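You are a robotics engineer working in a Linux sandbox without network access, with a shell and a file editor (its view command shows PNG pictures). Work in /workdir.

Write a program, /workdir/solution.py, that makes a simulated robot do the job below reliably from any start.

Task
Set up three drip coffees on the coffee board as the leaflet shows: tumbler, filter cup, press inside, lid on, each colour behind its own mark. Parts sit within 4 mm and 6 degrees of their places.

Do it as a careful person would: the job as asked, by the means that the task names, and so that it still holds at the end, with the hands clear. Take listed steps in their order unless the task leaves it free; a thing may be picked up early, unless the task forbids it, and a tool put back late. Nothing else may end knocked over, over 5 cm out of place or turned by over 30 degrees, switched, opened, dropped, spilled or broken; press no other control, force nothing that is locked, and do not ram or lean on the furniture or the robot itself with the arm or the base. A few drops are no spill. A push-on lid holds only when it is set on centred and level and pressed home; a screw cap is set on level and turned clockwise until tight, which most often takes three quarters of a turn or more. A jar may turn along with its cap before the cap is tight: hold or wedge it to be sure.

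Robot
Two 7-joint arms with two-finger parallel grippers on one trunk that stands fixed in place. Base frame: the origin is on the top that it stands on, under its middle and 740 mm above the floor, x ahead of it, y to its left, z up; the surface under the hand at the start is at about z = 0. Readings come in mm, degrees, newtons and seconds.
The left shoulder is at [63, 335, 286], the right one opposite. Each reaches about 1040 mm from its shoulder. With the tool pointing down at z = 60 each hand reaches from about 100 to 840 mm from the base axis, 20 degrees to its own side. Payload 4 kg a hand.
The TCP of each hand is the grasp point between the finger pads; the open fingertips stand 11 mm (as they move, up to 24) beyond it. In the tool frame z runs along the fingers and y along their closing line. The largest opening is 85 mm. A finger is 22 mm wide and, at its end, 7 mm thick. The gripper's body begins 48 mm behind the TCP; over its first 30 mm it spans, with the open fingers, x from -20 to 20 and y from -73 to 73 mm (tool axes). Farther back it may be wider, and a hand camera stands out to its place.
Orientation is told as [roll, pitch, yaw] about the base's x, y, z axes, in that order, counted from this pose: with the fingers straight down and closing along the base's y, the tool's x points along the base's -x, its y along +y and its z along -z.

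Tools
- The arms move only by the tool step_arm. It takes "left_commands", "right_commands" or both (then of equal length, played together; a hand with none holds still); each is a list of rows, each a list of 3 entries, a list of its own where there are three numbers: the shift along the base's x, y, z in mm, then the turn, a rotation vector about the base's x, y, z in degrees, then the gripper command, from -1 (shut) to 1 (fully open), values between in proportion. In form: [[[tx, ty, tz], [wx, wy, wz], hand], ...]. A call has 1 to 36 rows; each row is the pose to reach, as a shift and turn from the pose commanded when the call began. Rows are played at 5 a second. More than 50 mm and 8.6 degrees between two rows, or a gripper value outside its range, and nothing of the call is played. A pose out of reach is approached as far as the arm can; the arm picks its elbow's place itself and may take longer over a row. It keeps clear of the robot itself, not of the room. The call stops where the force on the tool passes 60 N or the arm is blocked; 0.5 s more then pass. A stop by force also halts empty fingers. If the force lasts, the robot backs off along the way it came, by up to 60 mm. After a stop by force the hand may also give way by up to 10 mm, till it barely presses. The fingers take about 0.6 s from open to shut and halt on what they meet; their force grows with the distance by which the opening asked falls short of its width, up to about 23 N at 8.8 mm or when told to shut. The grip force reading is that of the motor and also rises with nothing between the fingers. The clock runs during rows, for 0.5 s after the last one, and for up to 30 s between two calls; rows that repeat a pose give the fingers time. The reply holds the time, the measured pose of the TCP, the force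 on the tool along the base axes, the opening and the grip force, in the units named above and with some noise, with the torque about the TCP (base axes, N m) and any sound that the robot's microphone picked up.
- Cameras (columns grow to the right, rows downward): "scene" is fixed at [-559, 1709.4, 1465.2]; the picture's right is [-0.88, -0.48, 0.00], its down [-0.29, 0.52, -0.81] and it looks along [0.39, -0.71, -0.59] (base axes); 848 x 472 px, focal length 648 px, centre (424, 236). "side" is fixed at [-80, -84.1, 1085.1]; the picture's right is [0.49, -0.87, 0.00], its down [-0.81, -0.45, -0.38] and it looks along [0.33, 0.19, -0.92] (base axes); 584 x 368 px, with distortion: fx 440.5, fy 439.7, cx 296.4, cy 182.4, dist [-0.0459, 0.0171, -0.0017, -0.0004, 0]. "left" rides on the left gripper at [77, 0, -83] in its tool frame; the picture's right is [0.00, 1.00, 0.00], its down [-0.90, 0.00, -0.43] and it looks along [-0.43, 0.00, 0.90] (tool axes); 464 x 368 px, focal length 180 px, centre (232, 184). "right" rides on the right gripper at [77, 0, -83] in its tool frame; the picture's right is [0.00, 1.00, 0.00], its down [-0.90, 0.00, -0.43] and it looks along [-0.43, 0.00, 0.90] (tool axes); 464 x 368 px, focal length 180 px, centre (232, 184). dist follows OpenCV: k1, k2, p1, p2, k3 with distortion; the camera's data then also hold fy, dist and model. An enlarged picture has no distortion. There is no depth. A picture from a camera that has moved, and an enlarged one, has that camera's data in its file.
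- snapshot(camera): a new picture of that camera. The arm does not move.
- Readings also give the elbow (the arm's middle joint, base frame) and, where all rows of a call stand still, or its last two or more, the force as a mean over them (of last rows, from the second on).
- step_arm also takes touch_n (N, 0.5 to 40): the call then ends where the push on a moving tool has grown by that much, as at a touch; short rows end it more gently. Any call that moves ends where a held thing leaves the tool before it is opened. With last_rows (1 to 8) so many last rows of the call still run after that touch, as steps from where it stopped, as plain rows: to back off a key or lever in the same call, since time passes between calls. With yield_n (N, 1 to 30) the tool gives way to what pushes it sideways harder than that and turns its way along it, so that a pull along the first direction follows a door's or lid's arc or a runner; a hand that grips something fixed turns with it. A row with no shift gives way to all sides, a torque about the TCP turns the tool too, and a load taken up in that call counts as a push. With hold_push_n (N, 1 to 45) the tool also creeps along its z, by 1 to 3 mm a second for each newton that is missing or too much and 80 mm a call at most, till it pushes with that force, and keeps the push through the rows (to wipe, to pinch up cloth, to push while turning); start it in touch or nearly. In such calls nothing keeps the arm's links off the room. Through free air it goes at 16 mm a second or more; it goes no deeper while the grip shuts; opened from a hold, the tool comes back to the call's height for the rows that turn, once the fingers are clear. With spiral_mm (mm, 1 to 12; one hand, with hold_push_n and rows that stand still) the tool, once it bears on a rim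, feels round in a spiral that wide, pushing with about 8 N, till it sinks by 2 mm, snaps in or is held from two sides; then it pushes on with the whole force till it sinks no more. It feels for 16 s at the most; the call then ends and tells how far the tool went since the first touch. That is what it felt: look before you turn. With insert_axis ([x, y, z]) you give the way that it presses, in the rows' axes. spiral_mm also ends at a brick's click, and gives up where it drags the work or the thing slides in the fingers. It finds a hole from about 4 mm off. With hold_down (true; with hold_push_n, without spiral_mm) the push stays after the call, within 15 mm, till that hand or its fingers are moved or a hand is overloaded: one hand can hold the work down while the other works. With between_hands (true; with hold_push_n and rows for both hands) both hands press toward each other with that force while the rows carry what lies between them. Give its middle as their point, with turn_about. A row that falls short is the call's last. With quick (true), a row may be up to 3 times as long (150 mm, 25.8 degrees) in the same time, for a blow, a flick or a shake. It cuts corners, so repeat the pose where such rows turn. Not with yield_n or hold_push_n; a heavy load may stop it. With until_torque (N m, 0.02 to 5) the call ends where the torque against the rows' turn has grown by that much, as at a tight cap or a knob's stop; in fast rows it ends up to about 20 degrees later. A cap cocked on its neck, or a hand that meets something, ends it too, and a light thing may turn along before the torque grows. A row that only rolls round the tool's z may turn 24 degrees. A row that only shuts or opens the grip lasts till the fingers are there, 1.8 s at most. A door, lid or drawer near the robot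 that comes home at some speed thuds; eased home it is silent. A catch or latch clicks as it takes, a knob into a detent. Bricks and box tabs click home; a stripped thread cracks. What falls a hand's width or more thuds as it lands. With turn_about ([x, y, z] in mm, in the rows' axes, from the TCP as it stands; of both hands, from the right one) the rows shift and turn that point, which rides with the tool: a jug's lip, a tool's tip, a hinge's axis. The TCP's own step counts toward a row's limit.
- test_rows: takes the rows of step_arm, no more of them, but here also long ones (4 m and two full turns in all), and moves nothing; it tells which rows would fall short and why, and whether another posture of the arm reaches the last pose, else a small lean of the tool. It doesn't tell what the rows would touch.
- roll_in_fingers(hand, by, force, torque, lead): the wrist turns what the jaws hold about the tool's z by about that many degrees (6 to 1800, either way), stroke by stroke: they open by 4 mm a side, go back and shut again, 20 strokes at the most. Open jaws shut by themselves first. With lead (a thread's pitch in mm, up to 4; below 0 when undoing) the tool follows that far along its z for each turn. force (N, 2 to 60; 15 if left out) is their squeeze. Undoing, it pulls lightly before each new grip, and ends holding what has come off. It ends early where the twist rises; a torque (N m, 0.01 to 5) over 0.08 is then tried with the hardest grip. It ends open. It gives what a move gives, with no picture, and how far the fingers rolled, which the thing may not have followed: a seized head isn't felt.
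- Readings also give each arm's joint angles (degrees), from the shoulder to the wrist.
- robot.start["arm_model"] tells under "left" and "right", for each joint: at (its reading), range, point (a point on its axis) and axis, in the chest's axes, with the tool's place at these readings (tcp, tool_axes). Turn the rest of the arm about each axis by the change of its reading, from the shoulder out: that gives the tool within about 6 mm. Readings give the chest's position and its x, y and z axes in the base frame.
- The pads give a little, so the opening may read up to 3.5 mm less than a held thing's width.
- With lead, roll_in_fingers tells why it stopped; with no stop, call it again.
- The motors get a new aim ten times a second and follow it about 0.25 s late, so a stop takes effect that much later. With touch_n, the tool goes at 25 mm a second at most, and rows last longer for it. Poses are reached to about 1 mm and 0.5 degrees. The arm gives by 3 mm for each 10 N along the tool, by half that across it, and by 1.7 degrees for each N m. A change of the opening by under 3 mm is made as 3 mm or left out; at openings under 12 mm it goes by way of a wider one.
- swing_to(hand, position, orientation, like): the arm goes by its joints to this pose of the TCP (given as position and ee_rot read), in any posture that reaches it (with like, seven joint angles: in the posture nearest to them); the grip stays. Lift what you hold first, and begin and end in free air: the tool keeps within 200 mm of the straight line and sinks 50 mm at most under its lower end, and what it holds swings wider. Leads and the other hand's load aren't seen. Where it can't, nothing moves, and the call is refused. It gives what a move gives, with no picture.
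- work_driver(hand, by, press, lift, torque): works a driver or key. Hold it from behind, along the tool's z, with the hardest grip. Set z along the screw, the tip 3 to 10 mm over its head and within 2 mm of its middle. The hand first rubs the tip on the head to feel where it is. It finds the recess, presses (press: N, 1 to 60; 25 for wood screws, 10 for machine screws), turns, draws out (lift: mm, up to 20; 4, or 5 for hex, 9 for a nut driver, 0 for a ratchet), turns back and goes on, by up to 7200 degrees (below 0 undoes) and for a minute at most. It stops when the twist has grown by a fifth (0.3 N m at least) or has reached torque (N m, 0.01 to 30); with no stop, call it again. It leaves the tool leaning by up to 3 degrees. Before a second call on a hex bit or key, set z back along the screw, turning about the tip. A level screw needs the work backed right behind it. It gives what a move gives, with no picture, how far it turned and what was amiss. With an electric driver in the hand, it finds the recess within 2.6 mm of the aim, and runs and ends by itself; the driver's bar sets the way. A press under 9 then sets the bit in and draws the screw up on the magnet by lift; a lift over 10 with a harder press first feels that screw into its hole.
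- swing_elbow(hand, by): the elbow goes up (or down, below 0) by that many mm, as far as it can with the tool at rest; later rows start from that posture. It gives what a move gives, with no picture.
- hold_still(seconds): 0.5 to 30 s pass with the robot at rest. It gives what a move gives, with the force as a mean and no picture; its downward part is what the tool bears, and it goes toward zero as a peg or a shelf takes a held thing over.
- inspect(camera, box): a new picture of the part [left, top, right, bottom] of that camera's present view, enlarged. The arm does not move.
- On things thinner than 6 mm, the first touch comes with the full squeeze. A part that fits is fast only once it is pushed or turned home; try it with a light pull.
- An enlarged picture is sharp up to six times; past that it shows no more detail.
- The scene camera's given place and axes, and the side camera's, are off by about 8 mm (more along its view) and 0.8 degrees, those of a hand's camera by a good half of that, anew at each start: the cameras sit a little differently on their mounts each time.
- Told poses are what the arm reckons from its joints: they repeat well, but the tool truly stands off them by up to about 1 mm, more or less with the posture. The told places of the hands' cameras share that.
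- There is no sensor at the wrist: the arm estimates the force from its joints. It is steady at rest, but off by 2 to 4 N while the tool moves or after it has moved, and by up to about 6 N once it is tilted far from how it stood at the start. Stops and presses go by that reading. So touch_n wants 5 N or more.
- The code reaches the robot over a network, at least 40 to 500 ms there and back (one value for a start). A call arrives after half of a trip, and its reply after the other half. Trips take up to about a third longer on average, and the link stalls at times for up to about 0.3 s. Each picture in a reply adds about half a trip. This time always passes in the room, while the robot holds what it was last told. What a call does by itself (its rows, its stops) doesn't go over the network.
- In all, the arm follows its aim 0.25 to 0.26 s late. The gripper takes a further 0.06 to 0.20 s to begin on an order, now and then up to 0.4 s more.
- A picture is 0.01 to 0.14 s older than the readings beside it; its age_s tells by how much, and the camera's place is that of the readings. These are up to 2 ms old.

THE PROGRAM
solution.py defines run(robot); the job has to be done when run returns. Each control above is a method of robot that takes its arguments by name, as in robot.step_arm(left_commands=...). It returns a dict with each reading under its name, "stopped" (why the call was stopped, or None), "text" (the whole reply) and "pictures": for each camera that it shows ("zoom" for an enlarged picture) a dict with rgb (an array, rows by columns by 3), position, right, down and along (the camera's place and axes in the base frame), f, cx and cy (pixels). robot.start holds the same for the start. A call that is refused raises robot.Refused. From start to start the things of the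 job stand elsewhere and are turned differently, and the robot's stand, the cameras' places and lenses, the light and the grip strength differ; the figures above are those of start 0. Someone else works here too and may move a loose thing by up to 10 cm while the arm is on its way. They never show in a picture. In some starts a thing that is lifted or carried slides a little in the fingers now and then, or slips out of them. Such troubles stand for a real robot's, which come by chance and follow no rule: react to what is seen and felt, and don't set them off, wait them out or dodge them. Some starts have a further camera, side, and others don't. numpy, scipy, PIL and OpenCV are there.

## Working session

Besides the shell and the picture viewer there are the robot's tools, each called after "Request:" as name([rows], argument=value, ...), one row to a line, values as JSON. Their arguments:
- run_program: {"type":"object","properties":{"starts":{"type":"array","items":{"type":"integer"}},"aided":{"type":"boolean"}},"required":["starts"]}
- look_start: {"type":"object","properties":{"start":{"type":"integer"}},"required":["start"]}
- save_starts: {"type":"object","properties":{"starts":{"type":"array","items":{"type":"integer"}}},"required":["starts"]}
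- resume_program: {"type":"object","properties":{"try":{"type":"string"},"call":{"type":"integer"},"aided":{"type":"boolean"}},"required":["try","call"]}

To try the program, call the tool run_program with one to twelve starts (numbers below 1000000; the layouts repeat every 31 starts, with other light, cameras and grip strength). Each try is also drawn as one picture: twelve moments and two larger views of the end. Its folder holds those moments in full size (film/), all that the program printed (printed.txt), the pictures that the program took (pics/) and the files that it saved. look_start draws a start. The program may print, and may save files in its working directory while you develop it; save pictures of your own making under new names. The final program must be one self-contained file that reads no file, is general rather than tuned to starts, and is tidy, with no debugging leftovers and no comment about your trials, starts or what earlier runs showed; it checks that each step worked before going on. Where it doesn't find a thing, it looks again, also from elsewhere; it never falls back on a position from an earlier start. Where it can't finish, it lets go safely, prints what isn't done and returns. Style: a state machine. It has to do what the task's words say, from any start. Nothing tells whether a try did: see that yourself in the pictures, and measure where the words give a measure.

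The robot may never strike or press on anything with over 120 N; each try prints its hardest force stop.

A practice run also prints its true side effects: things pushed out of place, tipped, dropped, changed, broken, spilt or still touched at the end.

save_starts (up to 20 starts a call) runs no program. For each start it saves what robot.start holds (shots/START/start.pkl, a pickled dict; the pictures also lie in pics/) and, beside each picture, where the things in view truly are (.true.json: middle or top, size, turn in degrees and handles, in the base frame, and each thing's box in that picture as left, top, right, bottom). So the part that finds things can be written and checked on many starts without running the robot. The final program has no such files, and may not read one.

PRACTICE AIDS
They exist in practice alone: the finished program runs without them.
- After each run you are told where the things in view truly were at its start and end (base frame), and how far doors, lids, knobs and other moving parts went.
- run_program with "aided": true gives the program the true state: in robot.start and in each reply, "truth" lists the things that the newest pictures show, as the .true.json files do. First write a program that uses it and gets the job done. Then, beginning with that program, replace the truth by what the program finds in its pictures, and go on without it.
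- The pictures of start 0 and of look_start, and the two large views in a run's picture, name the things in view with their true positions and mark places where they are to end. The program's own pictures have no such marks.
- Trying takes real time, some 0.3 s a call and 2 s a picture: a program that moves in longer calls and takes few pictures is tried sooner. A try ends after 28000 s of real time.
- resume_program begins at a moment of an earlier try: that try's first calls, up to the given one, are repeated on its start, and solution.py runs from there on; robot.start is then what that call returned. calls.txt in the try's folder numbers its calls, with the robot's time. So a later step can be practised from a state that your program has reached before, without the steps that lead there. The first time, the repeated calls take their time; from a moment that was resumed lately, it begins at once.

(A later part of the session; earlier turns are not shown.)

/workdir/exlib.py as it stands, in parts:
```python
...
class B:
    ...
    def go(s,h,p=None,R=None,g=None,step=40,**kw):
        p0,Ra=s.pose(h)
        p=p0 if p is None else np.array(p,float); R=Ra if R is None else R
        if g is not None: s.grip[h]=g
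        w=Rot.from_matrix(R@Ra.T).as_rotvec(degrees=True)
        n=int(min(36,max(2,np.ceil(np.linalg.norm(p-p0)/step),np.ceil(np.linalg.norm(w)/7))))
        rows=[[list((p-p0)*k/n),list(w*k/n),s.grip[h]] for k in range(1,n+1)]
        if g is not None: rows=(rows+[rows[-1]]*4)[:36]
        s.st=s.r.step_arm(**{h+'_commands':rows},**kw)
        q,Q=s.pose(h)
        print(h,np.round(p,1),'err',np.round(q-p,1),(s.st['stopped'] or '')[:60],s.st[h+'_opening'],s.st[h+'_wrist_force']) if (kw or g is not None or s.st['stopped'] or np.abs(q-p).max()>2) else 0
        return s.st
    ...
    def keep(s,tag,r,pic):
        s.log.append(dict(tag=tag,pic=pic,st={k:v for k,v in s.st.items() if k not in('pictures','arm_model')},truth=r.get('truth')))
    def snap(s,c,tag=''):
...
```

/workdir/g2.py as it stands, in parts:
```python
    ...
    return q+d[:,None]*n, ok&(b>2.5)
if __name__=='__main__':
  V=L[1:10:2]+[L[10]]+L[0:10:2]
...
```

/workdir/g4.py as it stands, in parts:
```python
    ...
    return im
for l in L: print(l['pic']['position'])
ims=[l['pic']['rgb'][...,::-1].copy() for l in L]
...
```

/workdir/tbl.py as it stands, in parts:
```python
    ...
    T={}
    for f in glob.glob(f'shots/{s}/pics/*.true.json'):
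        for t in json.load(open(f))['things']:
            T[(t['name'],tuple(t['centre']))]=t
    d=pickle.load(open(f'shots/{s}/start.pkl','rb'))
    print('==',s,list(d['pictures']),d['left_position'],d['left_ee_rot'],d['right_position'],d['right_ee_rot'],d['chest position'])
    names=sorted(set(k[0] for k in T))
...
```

View /workdir/v/a.png

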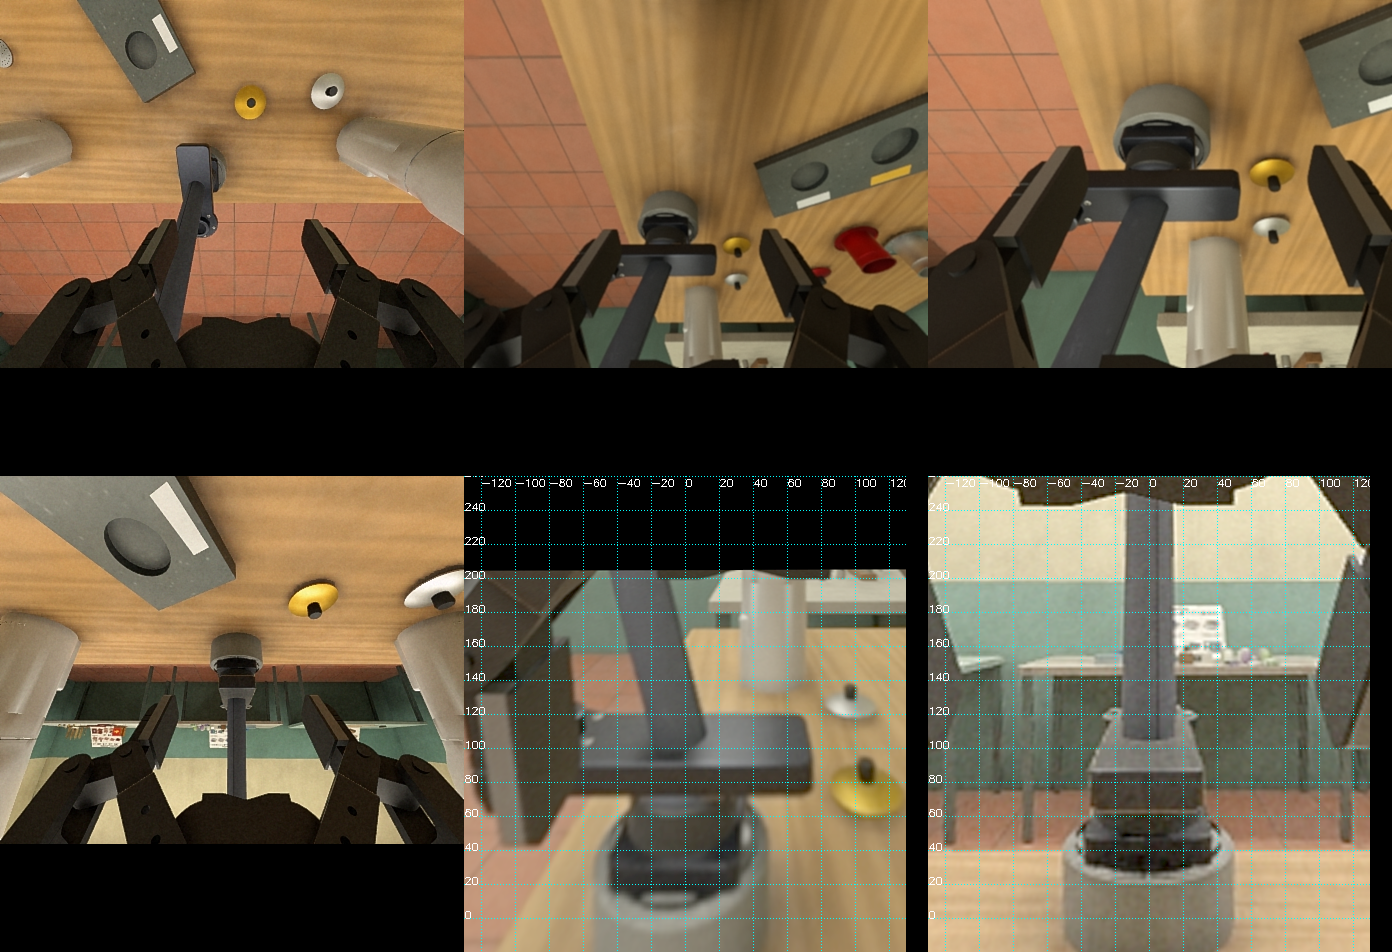

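```bash
mkdir -p /workdir/src; cd /workdir/src; cat > a_head.py <<'E'
"""Set up three drip coffees on the coffee board, in the leaflet's order.

The hand cameras find the room and the parts and are calibrated on the board.
Every part is measured before it is taken, again in the fingers, and once more
in its place.  Lengths are in mm and angles in degrees, in the base frame.
A tool pose is [x, y, z, yaw, lean]: the lean is about the closing line, so the
pads always stand upright.
"""
import itertools
from dataclasses import dataclass, field

import cv2
import numpy as np
from scipy import ndimage
from scipy.spatial.transform import Rotation

# ---------------------------------------------------------------- the things


@dataclass(frozen=True, eq=False)
class Kind:
    """A round part.  Heights count from its underside."""
    name: str
    height: float
    radius: float
    outline: tuple      # (radius, from height, to height) of the cylinders that enclose it
    rings: tuple        # (radius, height, look) of the circles seen from above
    seat: float         # height of its underside over the table when it is in place
    entry: float        # how far it sinks into what takes it
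    width: float        # what the fingers close on
    pinch: float        # height of the middle of the fingertips when they hold it
    wide: float         # opening to take it
    release: float      # opening to let it go
    coloured: bool


TUMBLER = Kind("tumbler", 78.0, 29.0, ((29.0, 0.0, 78.0),),
               ((28.0, 77.0, "line"), (23.2, 23.0, "step")),
               16.0, 6.0, 57.3, 42.0, 85.0, 74.0, False)
CUP = Kind("cup", 66.0, 40.5, ((40.5, 5.0, 10.0), (28.5, 0.0, 66.0)),
           ((25.6, 65.7, "rise"), (28.2, 65.5, "step"), (40.5, 8.0, "step")),
           88.0, 6.0, 57.0, 30.0, 85.0, 74.0, True)
PRESS = Kind("press", 29.0, 23.5, ((23.5, 0.0, 4.0), (7.2, 0.0, 29.0)),
             ((23.5, 3.5, "step"), (6.5, 28.6, "step")),
             116.5, 37.5, 14.2, 19.0, 36.0, 19.0, False)
LID = Kind("lid", 30.0, 30.0, ((30.0, 0.0, 11.0), (8.4, 0.0, 30.0)),
           ((30.0, 6.6, "step"), (7.8, 28.5, "step")),
           148.0, 6.0, 16.3, 17.0, 38.0, 30.0, True)
ORDER = (TUMBLER, CUP, PRESS, LID)
COLOURS = ("silver", "gold", "red")

BOARD_HALF = np.array([170.0, 55.0])
BOARD_TOP = 22.0
RECESSES = np.array([[-105.0, 8.0], [0.0, 8.0], [105.0, 8.0]])
RECESS_RADIUS = 26.15
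MARKS = np.array([[-105.0, -41.0], [0.0, -41.0], [105.0, -41.0]])
MARK_HALF = np.array([24.1, 8.1])

LEAFLET_HALF = np.array([210.0, 96.5])
LEAFLET_TOP = 265.0
LEAFLET_RUN = 134.0


@dataclass(eq=False)
class Part:
    kind: Kind
    colour: str
    foot: np.ndarray                    # middle of its underside
    axis: np.ndarray = field(default_factory=lambda: np.array([0.0, 0.0, 1.0]))
    slot: int = None                    # the stack that it stands in

    @property
    def name(self):
        return f"{self.colour} {self.kind.name}" if self.kind.coloured else self.kind.name

    @property
    def tilt(self):
        return float(np.degrees(np.arccos(np.clip(self.axis[2], -1, 1))))

    @property
    def middle(self):
        return self.foot + self.axis * self.kind.height / 2


class Trouble(Exception):
    """A step did not go as it should."""


# ------------------------------------------------------------------ geometry

UP = np.array([0.0, 0.0, 1.0])


def norm(v):
    return np.linalg.norm(v, axis=-1)


def unit(v):
    return v / np.maximum(norm(v), 1e-9)[..., None]


def dot(a, b):
    return (a * b).sum(-1)


def wrap(angle):
    return (angle + 180.0) % 360.0 - 180.0


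def heading(angle):
    a = np.radians(angle)
    return np.stack([np.cos(a), np.sin(a), np.zeros_like(a)], -1)


def bearing(v):
    return np.degrees(np.arctan2(v[..., 1], v[..., 0]))


def grid(*axes):
    return np.stack(np.meshgrid(*axes, indexing="ij"), -1).reshape(-1, len(axes)).astype(float)


def to_base(frame, points):
    """Points given in a level frame [x, y, yaw], in the base frame."""
    frame = np.asarray(frame, float)[..., None, :]
    along, across = heading(frame[..., 2]), heading(frame[..., 2] + 90.0)
    return (frame * [1, 1, 0] + along * points[..., :1] + across * points[..., 1:2]
            + UP * points[..., 2:])


def to_frame(frame, points):
    d = points - [frame[0], frame[1], 0.0]
    return np.stack([d @ heading(frame[2]), d @ heading(frame[2] + 90.0), d[..., 2]], -1)


def at_height(xy, z):
    xy = np.asarray(xy, float)[..., :2]
    return np.concatenate([xy, np.full(xy.shape[:-1] + (1,), float(z))], -1)


def box_gap(points, low, high):
    d = np.maximum(np.asarray(low) - points, points - np.asarray(high))
    return norm(np.maximum(d, 0)) + np.minimum(d.max(-1), 0)


def rod_gap(points, a, b):
    t = np.clip(dot(points - a, b - a) / dot(b - a, b - a), 0, 1)
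    return norm(points - a - t[..., None] * (b - a))


def part_gap(points, part):
    d = points - part.foot
    along = d @ part.axis
    out = norm(d - along[..., None] * part.axis)
    return np.min([box_gap(np.stack([out, along], -1), (-r, low), (r, high))
                   for r, low, high in part.kind.outline], 0)


def circle(foot, axis, radius, height, count):
    """Points of a circle round an axis, and their outward directions."""
    foot, axis = np.asarray(foot, float)[..., None, :], np.asarray(axis, float)[..., None, :]
    u = unit(np.cross(axis, [0.6, 0.64, 0.48]))
    a = np.arange(count)[:, None] * 2 * np.pi / count
    out = u * np.cos(a) + np.cross(axis, u) * np.sin(a)
    return foot + height * axis + radius * out, out


E
cat > b_arm.py <<'E'
# ------------------------------------------------------------------ the arms

DOWN = np.diag([-1.0, 1.0, -1.0])
LENS = np.array([77.0, 0.0, -83.0])
LENS_AXES = Rotation.from_euler("xyz", [-25.5, 0.0, 90.0], degrees=True).as_matrix()
FULL_OPEN = 85.0
SPAN = (250.0, 724.0)                   # usable distances from shoulder to wrist
MAST = ((np.array([0.0, 0.0, -40.0]), np.array([0.0, 0.0, 30.0]), 52.0),
        (np.array([-12.0, 0.0, 100.0]), np.array([-240.0, 0.0, 1020.0]), 24.0))
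MAST_BRACKET = ((-110.0, -27.0, 40.0), (74.0, 27.0, 108.0))


def tool_axes(poses):
    """The tool's x, y and z axes as columns."""
    ahead, lean = heading(poses[..., 3]), np.radians(poses[..., 4:5])
    return np.stack([np.sin(lean) * UP - np.cos(lean) * ahead, heading(poses[..., 3] + 90.0),
                     -np.sin(lean) * ahead - np.cos(lean) * UP], -1)


def pose_from(position, axes):
    return np.array([*position, bearing(axes[:, 1]) - 90.0,
                     np.degrees(np.arctan2(axes[2, 0], -axes[2, 2]))])


def moved(poses, shift):
    return np.concatenate([poses[..., :3] + shift, poses[..., 3:]], -1)


def from_tool(poses, points):
    return poses[..., None, :3] + points @ np.swapaxes(tool_axes(poses), -1, -2)


def fingertip(opening):
    """How far the fingertips stand beyond the TCP."""
    return np.sqrt(57.15 ** 2 - (opening / 2 - 5.6) ** 2) - 32.7


def hand_balls(opening):
    """Balls [x, y, z, radius] in the tool frame that enclose the hand."""
    tip, pad, share = fingertip(opening), opening / 2, opening / FULL_OPEN
    finger = [(x, pad + 6.5, tip - back, r) for x in (-5, 5)
              for back, r in ((6, 7.5), (17, 8.5), (30, 8.5))]
    finger += [(0, pad + 20, tip - 48, 16), (0, 42 + 22 * share, -40 - 20 * share, 17),
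               (0, 52 + 9 * share, -60 - 24 * share, 17), (0, 18, -72, 26), (62, 28, -149, 23)]
    body = [(0, 0, -115, 42), (0, 0, -155, 44), (0, 0, -195, 46), (0, 0, -235, 48),
            (0, 0, -275, 52), (0, 0, -310, 62), (-40, 0, -100, 27), (82, 0, -96, 25),
            (55, 0, -115, 18), (62, 0, -149, 23)]
    return np.array(finger + [(x, -y, z, r) for x, y, z, r in finger] + body, float)


@dataclass(eq=False)
class Hold:
    """A part as it sits in the fingers, in the tool frame."""
    part: Part
    foot: np.ndarray
    axis: np.ndarray

    @classmethod
    def planned(cls, part, lean):
        """The hold that results from taking an upright part with this lean."""
        kind, a = part.kind, np.radians(lean)
        axis = np.array([np.sin(a), 0.0, -np.cos(a)])
        if kind.width > 30:
            return cls(part, np.array([0, 0, fingertip(kind.width) - 19]) - axis * (kind.pinch + 19), axis)
        rise = max(0.0, 9.0 * abs(np.sin(a)) - 1.5)
        return cls(part, np.array([0, 0, fingertip(kind.width) - 5]) - axis * (kind.pinch + 5 + rise), axis)

    @property
    def lean(self):
        """The lean of the tool that holds the part upright."""
        return float(np.degrees(np.arctan2(self.axis[0], -self.axis[2])))

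    def pose(self, foot, yaw):
        """The tool poses at which the part stands upright on this foot."""
        yaw = np.asarray(yaw, float)
        poses = np.stack([0 * yaw] * 3 + [yaw, self.lean + 0 * yaw], -1)
        return moved(poses, foot - tool_axes(poses) @ self.foot)

    def balls(self):
        points = [circle(self.foot, self.axis, r - 4, z, 12 if r > 10 else 3)[0]
                  for r, low, high in self.part.kind.outline
                  for z in np.linspace(low + 2, high - 2, 1 + int((high - low) // 25))]
        return np.pad(np.concatenate(points), ((0, 0), (0, 1)), constant_values=4.5)


class Arm:
    """One arm: its postures and the rows that move it."""

    def __init__(self, robot, name):
        self.robot, self.name = robot, name
        model = robot.start["arm_model"][name]
        joints = np.array(model["point"]) + robot.start["chest position"]
        self.shoulder = np.array([*joints[0, :2], joints[1, 2]])
        self.upper, self.fore = norm(joints[3] - joints[1]), norm(joints[5] - joints[3])
        self.hand = norm(np.array(model["tcp"]) - model["point"][5])
        self.roll_sign = np.sign(np.dot(model["axis"][6], model["tool_axes"][2]))
        self.mount = np.zeros(6)        # how the camera sits off its told place
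        self.asked = FULL_OPEN
        self.hold = None
        self.rest = None
        self.read(robot.start)
        self.aim = self.position, self.axes

    def read(self, reply):
        key = self.name + "_"
        self.position = np.array(reply[key + "position"])
        self.axes = Rotation.from_euler("xyz", reply[key + "ee_rot"], degrees=True).as_matrix() @ DOWN
        self.pose = pose_from(self.position, self.axes)
        self.opening = reply[key + "opening"]
        self.force = np.array(reply[key + "wrist_force"])
        self.elbow = np.array(reply[key + "elbow"])
        self.roll = self.roll_sign * reply[key + "joint angles"][6]

    def rods(self, pose=None):
        """The arm as rods (from, to, radius), as it stands or at a pose."""
        elbow = self.elbow if pose is None else self.posture(pose)["elbow"]
        pose = self.pose if pose is None else pose
        wrist, palm, lens = from_tool(pose, np.array([[0, 0, -self.hand], [0, 0, -50], [70, 0, -120]]))
        return [(self.shoulder * [1, 1, 0], self.shoulder, 50.0), (self.shoulder, elbow, 66.0),
                (elbow, wrist, 62.0), (wrist, palm, 62.0), (palm, lens, 62.0)]

    def posture(self, poses):
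        """The posture with the elbow up: places, span, wrist bend, twist and roll."""
        axes = tool_axes(poses)
        wrist = poses[..., :3] - self.hand * axes[..., 2]
        d = wrist - self.shoulder
        span, out = norm(d), heading(bearing(d))
        s = np.clip(span, self.upper - self.fore + 1, self.upper + self.fore - 0.1)
        rise = (np.arctan2(d[..., 2], norm(d[..., :2]))
                + np.arccos((self.upper ** 2 + s ** 2 - self.fore ** 2) / (2 * self.upper * s)))
        elbow = self.shoulder + self.upper * (np.cos(rise)[..., None] * out + np.sin(rise)[..., None] * UP)
        fore, side = unit(wrist - elbow), np.cross(UP, out)
        hinge = unit(np.cross(fore, axes[..., 2]))
        return {"wrist": wrist, "elbow": elbow, "span": span, "radius": norm(d[..., :2]),
                "bend": np.degrees(np.arccos(np.clip(dot(fore, axes[..., 2]), -1, 1))),
                "twist": np.degrees(np.arccos(np.clip(dot(hinge, side), -1, 1))),
                "roll": np.degrees(np.arctan2(dot(hinge, axes[..., 0]), -dot(hinge, axes[..., 1])))}

    def strain(self, poses):
        """Zero in easy postures, growing towards the joints' ends, infinite past them."""
        p = self.posture(poses)
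        roll = np.abs(p["roll"])
        excess = np.stack([(285 - p["span"]) / (285 - SPAN[0]), (p["span"] - 680) / (SPAN[1] - 680),
                           (24 - p["bend"]) / 15, (p["bend"] - 98) / 14, (p["twist"] - 35) / 50,
                           (roll - 105) / 55, (170 - p["radius"]) / 70])
        return np.where(excess.max(0) > 1, np.inf, (np.maximum(excess, 0) ** 2).sum(0))

    def polar(self, pose, roll=0.0):
        """A pose as the wrist's bearing and radius, height, yaw from that bearing, lean."""
        d = pose[:3] - self.hand * tool_axes(pose)[:, 2] - self.shoulder
        turn = wrap(pose[3] - bearing(d) + 180.0 + roll) - 180.0 - roll
        return np.array([bearing(d), norm(d[:2]), pose[2], turn, pose[4]])

    def sweep(self, a, b):
        """The poses on the way between two polar poses, kept within reach."""
        count = 2 + int(np.max(np.abs(b - a) / [2.0, 12.0, 12.0, 6.0, 3.0]))
        angle, radius, z, turn, lean = np.linspace(a, b, count).T
        rise = z + self.hand * np.cos(np.radians(lean)) - self.shoulder[2]
        limits = [np.sqrt(np.maximum(span ** 2 - rise ** 2, 0)) for span in (SPAN[0] + 0.1, SPAN[1] - 0.1)]
        wrist = self.shoulder + heading(angle) * np.clip(radius, *limits)[:, None] + UP * rise[:, None]
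        poses = np.column_stack([wrist, angle + turn, lean])
        return moved(poses, self.hand * tool_axes(poses)[..., 2])

    def rows(self, poses):
        shifts = poses[:, :3] - self.aim[0]
        turns = Rotation.from_matrix(tool_axes(poses) @ self.aim[1].T).as_rotvec(degrees=True)
        grip = float(np.clip(2 * self.asked / FULL_OPEN - 1, -1, 1))
        return [[s.tolist(), t.tolist(), grip] for s, t in zip(shifts, turns)]

    def reaches(self, legs):
        """Whether the robot itself finds every pose of these legs within reach."""
        poses = np.concatenate(legs)
        rows = self.rows(poses[np.unique(np.linspace(0, len(poses) - 1, 30).round().astype(int))])
        try:
            return "fall short" not in self.robot.test_rows(**{self.name + "_commands": rows})["text"]
        except self.robot.Refused:
            return True

    def play(self, poses, **options):
        """Play one call; returns why it was stopped, or None."""
        reply = self.robot.step_arm(**{self.name + "_commands": self.rows(poses)}, **options)
        self.read(reply)
        goal, axes = poses[-1, :3], tool_axes(poses[-1])
        share = 1.0 if reply["stopped"] or norm(self.position - goal) > 3 else 0.3
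        slack = Rotation.from_matrix(self.axes @ axes.T).as_rotvec()
        self.aim = goal + share * (self.position - goal), Rotation.from_rotvec(share * slack).as_matrix() @ axes
        return reply["stopped"]

    def follow(self, poses, speed, **options):
        """Follow dense poses at this speed (mm a second), easing in and out."""
        poses = np.vstack([pose_from(*self.aim), poses])
        poses[:, 3] = np.unwrap(poses[:, 3], period=360.0)
        steps = np.diff(poses, axis=0)
        effort = np.maximum(norm(steps[:, :3]) / (speed / 5), norm(steps[:, 3:]) / min(7.5, speed / 20))
        along = np.concatenate([[0.0], np.cumsum(effort + 1e-6)])
        cuts = np.linspace(0, along[-1], 2 + int(along[-1] // 22))
        for begin, end in zip(cuts, cuts[1:]):
            n = int(np.ceil(end - begin)) + 2
            pace = np.minimum(np.minimum(np.arange(1, n + 1), np.arange(n, 0, -1)), 3.0)
            marks = begin + (end - begin) * np.append(np.cumsum(pace), pace.sum()) / pace.sum()
            stop = self.play(np.column_stack([np.interp(marks, along, c) for c in poses.T]), **options)
            if stop:
                return stop
        return None

    def line(self, goal, speed, **options):
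        """Go straight to a pose nearby."""
        return self.follow(goal[None], speed, **options)

    def fingers(self, opening):
        """Drive the fingers to an opening with the arm at rest."""
        self.asked = opening
        return self.play(np.tile(pose_from(*self.aim), (5, 1)))

    def raise_elbow(self):
        if self.posture(self.pose)["elbow"][2] - self.elbow[2] > 6:
            try:
                self.read(self.robot.swing_elbow(hand=self.name, by=150))
            except self.robot.Refused:
                return
            self.aim = self.position, self.axes


E
cat > c_room.py <<'E'
# ------------------------------------------------------- the room and the ways

YAWS = np.arange(0.0, 360.0, 15.0)
LEANS = (0.0, -8.0, 8.0, -15.0, 15.0, -22.0, 22.0, -28.0, 28.0, -34.0, 34.0, -40.0)
LEAST_GAP = 4.0
OVERHEAD = 340.0                        # a height of the TCP that clears all on the table


class Room:
    """What is known to stand about, and the poses and ways that keep clear of it."""

    def __init__(self, arms):
        self.arms = arms
        self.wall = None                # bearing and distance of the table's edge at the wall
        self.leaflet = None             # [x, y, yaw], its y axis pointing to its back
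        self.board = None               # [x, y, yaw], its y axis pointing away from the marks
        self.marks = None
        self.parts = []

    def other(self, arm):
        return next(a for a in self.arms if a is not arm)

    def slot(self, index, z=0.0):
        return to_base(self.board, at_height(RECESSES, z))[index]

    def stack(self, index):
        return [part for part in self.parts if part.slot == index]

    def leaflet_gap(self, points):
        local = to_frame(self.leaflet, points)
        face = unit(np.array([0.0, -LEAFLET_TOP, LEAFLET_RUN]))
        return np.maximum(box_gap(local, (*-LEAFLET_HALF, -50.0), (*LEAFLET_HALF, LEAFLET_TOP)),
                          (local + [0.0, LEAFLET_HALF[1], 0.0]) @ face)

    def gap(self, points, skip=()):
        """Distance of points from the furniture, the mast and the parts."""
        gaps = [box_gap(points, *MAST_BRACKET)] + [rod_gap(points, a, b) - r for a, b, r in MAST]
        if self.wall is not None:
            gaps.append(self.wall[1] - 15.0 - points @ heading(self.wall[0]))
        if self.leaflet is not None:
            gaps.append(self.leaflet_gap(points) - 8.0)
        if self.board is not None and "board" not in skip:
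            gaps.append(box_gap(to_frame(self.board, points), (*-BOARD_HALF, -50.0), (*BOARD_HALF, BOARD_TOP)))
        gaps += [part_gap(points, part) for part in self.parts if part not in skip]
        return np.min(gaps, 0)

    def clearance(self, arm, poses, opening, hold=None, skip=(), resting=False):
        """The least distance of the arm and its load from anything else, for each pose.

        With resting, the other arm is taken to stand at its place of rest.
        """
        balls = hand_balls(opening)
        hand = len(balls)
        if hold is not None:
            balls, skip = np.vstack([balls, hold.balls()]), (*skip, hold.part)
        points, radii = from_tool(poses, balls[:, :3]), balls[:, 3]
        p = arm.posture(poses)
        wrist, elbow = p["wrist"][..., None, :], p["elbow"][..., None, :]
        own = np.minimum(rod_gap(points, arm.shoulder * [1, 1, 0], arm.shoulder) - 48.0,
                         rod_gap(points, arm.shoulder, elbow) - 58.0) - radii
        table = points[..., :hand, 2] - radii[:hand] + 8.0
        share = np.linspace(0, 0.75, 4)[:, None]
        points = np.concatenate([points, elbow + share * (wrist - elbow),
                                 elbow + share[1:] * (arm.shoulder - elbow)], -2)
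        radii = np.concatenate([radii, np.full(7, 80.0)])
        other = self.other(arm)
        rods = other.rods(other.rest if resting else None)
        gaps = np.min([self.gap(points, skip)] + [rod_gap(points, a, b) - r for a, b, r in rods], 0)
        return np.min([(gaps - radii).min(-1), own.min(-1), table.min(-1)], 0)

    def cost(self, arm, poses, opening, **known):
        """How awkward poses are; infinite where they are out of reach or not clear."""
        cost = arm.strain(poses)
        within = np.isfinite(cost)
        if within.any():
            gap = self.clearance(arm, poses[within], opening, **known)
            cost[within] += np.where(gap < LEAST_GAP, np.inf, 2.0 * np.clip(1 - gap / 35.0, 0, 1) ** 2)
        return cost

    def ways(self, arm, goal, skip=()):
        """Clear ways (up, across, down) from where the arm stands, the best first."""
        opening = arm.opening if arm.hold else max(arm.opening, arm.asked)
        start, end = arm.polar(arm.pose, arm.roll), arm.polar(goal, float(arm.posture(goal)["roll"]))
        middle = float(bearing(heading(end[0]) + heading(start[0]) + heading(0.0) * 1.5))
        start[0], end[0] = middle + wrap(start[0] - middle), middle + wrap(end[0] - middle)
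        low = max(start[2], end[2])
        ends = self.clearance(arm, np.array([arm.pose, goal]), opening, arm.hold, skip)
        found = []
        for top, bulge in itertools.product(low + np.array([0, 25, 50, 80, 120, 160, 210, 270]), (0, 70, -70, 150)):
            if top > max(low, 420.0):
                continue
            corners = [start, start.copy(), (start + end) / 2, end.copy(), end]
            for corner in corners[1:4]:
                corner[2] = top
            corners[2][1] += bulge
            legs = [arm.sweep(a, b) for a, b in zip(corners, corners[1:])]
            legs = [legs[0], np.vstack(legs[1:3]), legs[3]]
            poses = np.vstack(legs)
            posture = arm.posture(poses)
            roll = np.abs(np.unwrap(posture["roll"], period=360.0) - posture["roll"][0] - start[3] * 0)
            if (posture["bend"].min() < min(7.0, posture["bend"][0]) or posture["bend"].max() > 115
                    or posture["twist"].max() > 100 or posture["radius"].min() < 90 or roll.max() > 340):
                continue
            gap = self.clearance(arm, poses, opening, arm.hold, skip)
            near = [norm(from_tool(poses, np.array([[0, 0, 0], LENS])) - from_tool(p, np.array([[0, 0, 0], LENS]))
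                         ).max(-1) for p in (poses[0], poses[-1])]
            wanted = np.min([np.full(len(gap), 30.0), ends[0] - 1 + 0.15 * near[0], ends[1] - 1 + 0.15 * near[1]], 0)
            if (gap >= np.minimum(wanted, 8.0)).all():
                price = (top - low) / 60 + abs(bulge) / 70 + np.max(wanted - gap).clip(0) / 3
                found.append((price, [leg for leg in legs if np.ptp(leg, axis=0).max() > 0.5]))
                if price < 1e-9:
                    yield found.pop()[1]
        for _, legs in sorted(found, key=lambda way: way[0]):
            yield legs

    def choose_rest(self, arm):
        """A pose of rest, folded up high and turned away from the work."""
        angles = np.arange(-150.0, 151.0, 10.0)
        poses = np.column_stack([at_height(arm.shoulder + 250.0 * heading(angles), OVERHEAD + 20),
                                 angles - 180.0, 0 * angles])
        away = np.abs(angles - np.sign(arm.shoulder[1]) * 65.0)
        if self.wall is not None:
            away += np.where(poses[:, :3] @ heading(self.wall[0]) > self.wall[1] - 170.0, 500.0, 0.0)
        away += np.where(np.abs(poses[:, 1]) < abs(arm.shoulder[1]), 300.0, 0.0)
        return poses[np.argmin(away)]

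    def taking(self, hold, yaws):
        """Poses to take a part at: hovering, and round it."""
        grasp = hold.pose(hold.part.foot, yaws)
        return moved(grasp, UP * (hold.part.kind.height - hold.part.kind.pinch + 38.0)), grasp

    def setting(self, hold, foot, yaws):
        """Poses to set a part down at: with the place in sight, just over it, and down."""
        kind = hold.part.kind
        down = hold.pose(foot, yaws)
        entry = kind.entry if foot[2] > 1 else 0.0
        pose = hold.pose(np.zeros(3), 180.0)
        lens = from_tool(pose, LENS[None])[0]
        slope = min((lens[0] - r) / (lens[2] - low) for r, low, _ in kind.outline)
        aside = max(0.0, lens[0] - slope * (lens[2] + 32.0) + 30.0)
        sight = moved(down, UP * (entry + 32.0) + aside * heading(yaws))
        return sight, moved(down, UP * (entry + 10.0)), down

    def taking_costs(self, arm, hold, **known):
        part = hold.part
        skip = (part, *(self.stack(part.slot) if part.slot is not None else ()))
        hover, grasp = self.taking(hold, YAWS)
        opening = part.kind.wide if part.slot is None else part.kind.release
        poses = np.array([hover, (hover + grasp) / 2, grasp])
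        return self.cost(arm, poses, opening, skip=skip, **known).max(0)

    def setting_costs(self, arm, hold, foot, slot, **known):
        skip = ("board", *self.stack(slot)) if slot is not None else ()
        sight, over, down = self.setting(hold, foot, YAWS)
        kind = hold.part.kind
        passing = moved(over, UP * 22.0)
        carried = self.cost(arm, np.array([sight, (sight + passing) / 2, passing]), kind.width, hold=hold,
                            skip=skip, **known).max(0)
        opened = self.cost(arm, np.array([moved(down, UP * 70.0), over, down]), kind.release,
                           skip=(*skip, hold.part), **known).max(0)
        return np.maximum(carried, opened)

    def grasps(self, part, foot, slot):
        """Ways to bring a part to a foot, as (cost, arm, hold, yaw), the best first."""
        found = []
        for arm, lean in itertools.product(self.arms, LEANS):
            if part.kind is PRESS and (slot is not None or part.slot is not None) and abs(lean) > 10:
                continue
            hold = Hold.planned(part, lean)
            take = self.taking_costs(arm, hold, resting=True)
            if np.isfinite(take).any():
                put = self.setting_costs(arm, hold, foot, slot, resting=True)
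                roll = np.abs(arm.posture(hold.pose(part.foot, YAWS))["roll"])
                total = take + put.min() + (lean / 22.0) ** 2 + roll / 900.0
                found += [(total[i], arm, hold, YAWS[i]) for i in np.argsort(total)[:3] if np.isfinite(total[i])]
        return sorted(found, key=lambda way: way[0])


E
cd ..; cat > plantest.py <<'E'
import pickle,json,glob,time,sys
exec(''.join(open(f'src/{n}.py').read() for n in('a_head','b_arm','c_room')))
np.set_printoptions(precision=1,suppress=True,linewidth=170)
class Rb: pass
def world(s):
    rb=Rb(); rb.start=pickle.load(open(f'shots/{s}/start.pkl','rb'))
    T={}
    for f in glob.glob(f'shots/{s}/pics/*.true.json'):
        for t in json.load(open(f))['things']: T[(t['name'],tuple(t['centre']))]=t
    arms=[Arm(rb,'left'),Arm(rb,'right')]; room=Room(arms)
    for t in T.values():
        c=np.array(t['centre'])
        if t['name']=='coffee board': room.board=np.array([*c[:2],t['yaw']])
        elif t['name']=='leaflet': room.leaflet=np.array([*c[:2],t['yaw']])
        else: room.parts.append(Part([k for k in ORDER if k.name in t['name']][0],'x',at_height(c,0)))
    room.wall=(0.,760.) if s!=22 else (50.,520.)
    for a in arms: a.rest=room.choose_rest(a)
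    return room
def put(arm,p):
    arm.pose=p.copy(); P=arm.posture(p); arm.elbow=P['elbow']; arm.roll=float(P['roll'])
if __name__=='__main__':
  for s in range(31):
    room=world(s); t0=time.time(); out=[]
    for a in room.arms: put(a,a.rest)
    for kind in ORDER:
        for slot,part in enumerate([p for p in room.parts if p.kind is kind]):
            foot=room.slot(slot,kind.seat)
            g=room.grasps(part,foot,slot)
            if not g:
                out.append(f'{kind.name[0]}:NONE{part.foot[:2]}'); part.foot=foot; part.slot=slot; continue
            c,arm,hold,yaw=g[0]; o=room.other(arm); put(o,o.rest)
            arm.opening=arm.asked=kind.wide
            hover,grasp=room.taking(hold,yaw)
            w1=next(room.ways(arm,hover),None); put(arm,moved(grasp,UP*25)); arm.hold=hold; arm.opening=kind.width
            pc=room.setting_costs(arm,hold,foot,slot); y=YAWS[pc.argmin()]
            sight,over,down=room.setting(hold,foot,y)
            w2=next(room.ways(arm,sight),None); put(arm,moved(down,UP*70)); arm.hold=None
            part.foot=foot; part.slot=slot
            out.append(f"{kind.name[0]}:{arm.name[0].upper()}{hold.lean:.0f}/{c:.1f}"+('' if w1 else '!W1')+('' if w2 else '!W2'))
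    print(s,' '.join(out),f'{time.time()-t0:.0f}s')
E
python3 plantest.py
```

```text
0 t:L0/0.0 t:L0/0.1 t:L0/0.0 c:R0/0.0 c:R0/0.1 c:L0/0.0 p:R8/0.3!W2 p:NONE[196. 437.] p:L-8/0.3 l:L-8/0.4 l:L0/0.2 l:L0/0.2 10s
1 t:R0/0.0 t:L0/0.0 t:L0/0.0 c:R0/0.1 c:R-8/0.2 c:R0/0.0 p:R0/0.1 p:R8/0.3 p:L-8/0.3 l:L-8/0.4 l:L0/0.2 l:R-8/0.3 10s
2 t:L0/0.0 t:L0/0.0 t:L-8/0.2 c:R0/0.0 c:R0/0.0 c:R0/0.0 p:R-8/0.3 p:R0/0.1 p:NONE[141. 437.] l:L-8/0.4 l:L0/0.2 l:L0/0.2 10s
3 t:R0/0.0 t:L0/0.0 t:L0/0.0 c:R0/0.0 c:R0/0.0 c:R0/0.0 p:R-8/0.6!W1!W2 p:NONE[186. 399.] p:R0/0.1 l:L-8/0.6!W1!W2 l:L0/0.2 l:L0/0.2 9s
4 t:R0/0.0 t:L0/0.2 t:L0/0.1 c:R0/0.0 c:R0/0.0 c:R0/0.0 p:R0/0.1 p:R8/0.3!W1!W2 p:L-8/0.9 l:R-8/0.5 l:L-8/0.4!W1!W2 l:L0/0.2 11s
5 t:L0/0.0 t:L-8/0.3 t:L-22/1.4 c:L0/0.0 c:R0/0.0 c:R8/0.2 p:L-8/0.3 p:L-8/0.5 p:L-8/0.3 l:L8/0.3 l:L0/0.2 l:L-8/0.3 10s
6 t:R0/0.0 t:L0/0.0 t:L0/0.0 c:R0/0.0 c:R0/0.0 c:L0/0.0 p:R0/0.1 p:R0/0.1 p:NONE[213. 448.] l:R-22/1.2 l:L8/0.3 l:L-15/0.8 9s
7 t:R0/0.0 t:L0/0.1 t:L0/0.0 c:R0/0.0 c:R0/0.0 c:R0/0.0 p:R0/0.1 p:R0/0.1 p:L-8/0.3 l:L15/0.8!W1!W2 l:L0/0.2 l:R-8/0.3 10s
8 t:L0/0.1 t:L0/0.0 t:L0/0.0 c:R0/0.0 c:R-8/0.4 c:R0/0.0 p:R-8/0.4!W1!W2 p:L-8/0.3 p:L-8/0.3 l:L8/0.3 l:L0/0.2 l:L0/0.2 10s
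9 t:R8/0.3 t:L0/0.4 t:L0/0.0 c:R0/0.2 c:R0/0.0 c:R0/0.0 p:R8/0.3 p:NONE[141. 424.] p:L-8/0.3 l:L0/0.3 l:R-8/0.3 l:L0/0.2 9s
10 t:L-15/0.5 t:L0/0.0 t:L0/0.0 c:R0/0.0 c:R0/0.0 c:R0/0.0 p:L-8/0.3 p:NONE[186. 463.] p:L0/0.2 l:L-8/0.4 l:L0/0.2 l:L8/0.3 10s
11 t:L0/0.0 t:L-15/0.5 t:L-22/1.4 c:L0/0.0 c:R0/0.0 c:R8/0.4 p:NONE[174. 396.] p:L-8/0.3 p:L-8/0.3 l:L0/0.2 l:R0/0.2 l:L0/0.3 10s
12 t:L0/0.1 t:L0/0.0 t:L-15/0.9 c:R0/0.1 c:R0/0.1 c:R0/0.0 p:R-8/0.8!W1!W2 p:R8/0.3 p:NONE[155. 464.] l:L15/0.7 l:L0/0.2 l:L8/0.3 9s
13 t:L0/0.0 t:R0/0.0 t:L0/0.1 c:R0/0.0 c:R0/0.0 c:R-8/0.1 p:R0/0.1 p:R0/0.1 p:R8/0.3 l:R-15/0.8 l:L-8/0.7!W1!W2 l:R0/0.2 11s
14 t:R0/0.0 t:L0/0.0 t:L0/0.0 c:R0/0.1 c:R0/0.1 c:L0/0.0 p:R-8/0.3 p:R8/0.4!W2 p:L-8/0.5 l:L22/1.8!W1!W2 l:L8/0.3 l:L-15/1.1!W1!W2 12s
15 t:L0/0.0 t:L0/0.0 t:L0/0.4 c:R0/0.0 c:R0/0.0 c:L0/0.1 p:R0/0.1 p:R-8/0.9!W1!W2 p:R8/0.5!W2 l:R-15/0.6 l:L0/0.2 l:L0/0.2 12s
16 t:R0/0.0 t:L0/0.0 t:L-8/1.2 c:R0/0.0 c:R0/0.1 c:R0/0.2 p:R0/0.1 p:R-8/0.3 p:L-8/0.3 l:L-15/1.2!W1!W2 l:L0/0.2 l:L8/0.3 12s
17 t:L0/0.0 t:L0/0.2 t:L0/0.2 c:R0/0.1 c:R0/0.0 c:R0/0.1 p:R0/0.1 p:R0/0.1 p:R8/0.3 l:R-28/1.9 l:L0/0.2 l:R-8/0.5 13s
18 t:L0/0.2 t:L0/0.0 t:L0/0.0 c:R0/0.0 c:R0/0.1 c:L0/0.0 p:R8/0.3!W1 p:NONE[194. 410.] p:L-8/0.3 l:L-8/0.4 l:L0/0.2 l:L0/0.2 11s
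19 t:L0/0.0 t:L0/0.0 t:L-8/0.2 c:R0/0.0 c:R0/0.0 c:R0/0.1 p:R0/0.1 p:R8/1.2 p:L-8/0.3 l:R-8/0.3 l:L0/0.2 l:L8/0.3 13s
20 t:R0/0.0 t:L0/0.1 t:L-15/0.6 c:R0/0.0 c:R0/0.1 c:L8/1.2 p:L0/0.1 p:R0/0.1 p:R-8/0.6 l:R-8/0.3 l:R-8/0.3 l:R-8/0.6 11s
21 t:R0/0.0 t:L0/0.1 t:L0/0.1 c:R0/0.1 c:R0/0.0 c:R0/0.0 p:R0/0.1 p:R8/0.9 p:R8/0.3 l:R-15/0.6 l:L0/0.2 l:L0/0.2 12s
22 t:L8/0.2!W1 t:R0/0.0 t:R-8/0.2 c:R0/0.1 c:R15/1.2 c:R0/0.0 p:R-8/0.3 p:R0/0.1 p:R0/0.1 l:R0/0.2 l:R0/0.2 l:R0/0.2 11s
23 t:R8/0.4 t:L0/0.0 t:L0/0.0 c:R0/0.0 c:R0/0.1 c:R0/0.0 p:R8/0.3 p:L-8/1.2 p:L0/0.2 l:L8/0.3 l:L0/0.2 l:L0/0.2 11s
24 t:L0/0.0 t:L0/0.0 t:L0/0.0 c:R-8/0.3 c:R0/0.2 c:R0/0.2 p:R-8/0.3 p:R0/0.1 p:R0/0.1 l:R-22/1.2 l:L8/0.5 l:R0/0.2 11s
25 t:L-8/0.2 t:L-8/0.2 t:L-8/0.2 c:R0/0.0 c:R-8/0.1 c:R0/0.0 p:R-8/0.3 p:R8/0.4!W2 p:L-8/0.3 l:R-22/1.7 l:L0/0.2 l:L-8/0.4 12s
26 t:R0/0.0 t:R0/0.0 t:L0/0.1 c:R0/0.1 c:R0/0.0 c:R0/0.0 p:R0/0.1 p:R0/0.1 p:R8/0.7!W2 l:R-22/1.3 l:L0/0.2 l:L-15/1.1!W1!W2 13s
27 t:L0/0.0 t:R0/0.0 t:L0/0.0 c:R0/0.0 c:R0/0.0 c:L0/0.0 p:R0/0.2 p:R0/0.1 p:R8/0.3 l:R-22/1.5 l:L0/0.2 l:R-15/0.6 12s
28 t:L0/0.0 t:L0/0.0 t:L-8/0.3 c:R0/0.0 c:R0/0.0 c:L0/0.0 p:R-8/0.3 p:R0/0.1 p:L-8/0.4 l:R-8/0.3 l:R0/0.2 l:L0/0.2 12s
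29 t:L0/0.1 t:L0/0.0 t:L0/0.0 c:R0/0.1 c:R0/0.2 c:L0/0.0 p:R0/0.1 p:R8/0.5 p:L0/0.2 l:L15/0.7 l:L0/0.2 l:L0/0.2 12s
30 t:R0/0.0 t:L0/0.3 t:L0/0.2 c:R0/0.0 c:R0/0.0 c:R0/0.0 p:R0/0.1 p:R-8/0.6!W1!W2 p:L-8/1.2 l:L-22/1.3!W1!W2 l:L-8/0.4!W1 l:L0/0.2 11s
```

```bash
cd /workdir; ls . src; cat > dbg.py <<'E'
from plantest import *
room=world(14)
for a in room.arms: put(a,a.rest); print(a.rest,a.elbow)
part=[p for p in room.parts if p.kind is LID and abs(p.foot[1]+320)<3][0]
g=room.grasps(part,room.slot(0,LID.seat),0)
for c,arm,hold,yaw in g[:12]: print(round(c,2),arm.name,round(hold.lean),yaw)
c,arm,hold,yaw=g[0]; hover,grasp=room.taking(hold,yaw); arm.opening=arm.asked=38
a,b=arm.polar(arm.pose,arm.roll),arm.polar(hover,float(arm.posture(hover)['roll'])); print(a,b)
b2=b.copy(); b2[2]=a[2]
P=np.vstack([arm.sweep(a,b2),arm.sweep(b2,b)])
print(room.clearance(arm,P,38))
E
python3 dbg.py
```

```text
.:
cal0.pkl
exlib.py
g1.py
g2.py
g3.py
g4.py
mont.py
pics
plantest.py
runs
shots
solution.py
src
start0
tbl.py
v

src:
a_head.py
b_arm.py
c_room.py
[ 184.9  546.5  360.  -120.     0. ] [ 28.5 275.7 701.9]
[ 145.4 -564.9  360.  -250.    -0. ] [  38.4 -271.   701.9]
1.14 left -15 225.0
1.18 left -15 210.0
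1.21 left -15 180.0
1.25 left -22 195.0
1.26 left -22 210.0
1.28 left -22 180.0
1.7 left -8 225.0
1.86 left -28 195.0
1.87 left -28 210.0
1.88 left -28 225.0
2.46 left 28 60.0
2.5 right -28 180.0
[  60.  250.  360. -180.    0.] [ -74.9  610.9   92.6 -420.1  -15. ]
[148.6 151.3 154.2 157.3 160.6 164.  167.6 171.4 175.4 179.7 184.1 188.6 192.3 192.7 193.1 193.4 193.7 194.  194.1 194.3 194.3 194.3 194.3 194.3 194.3 191.  183.8 177.1
 175.3 160.9 146.1 131.1 116.3 102.   88.5  76.7  71.2  67.1  66.8  67.4  69.   71.7  75.5  77.   78.5  81.3  85.2  90.4  96.9 104.6 113.7 124.1 135.8 148.8 163.  178.5
 194.3 194.3 194.3 194.4 179.4 157.7 136.1 114.7  92.9  71.1  49.7  28.8   8.4   8.4   8.5   8.6   8.7   8.4   7.6   6.8   6.    5.3   4.6   3.9   3.3   2.7   2.1   1.5
   0.9   0.9   2.2   4.9   8.8  13.9  16.7  16.7  16.7]
```

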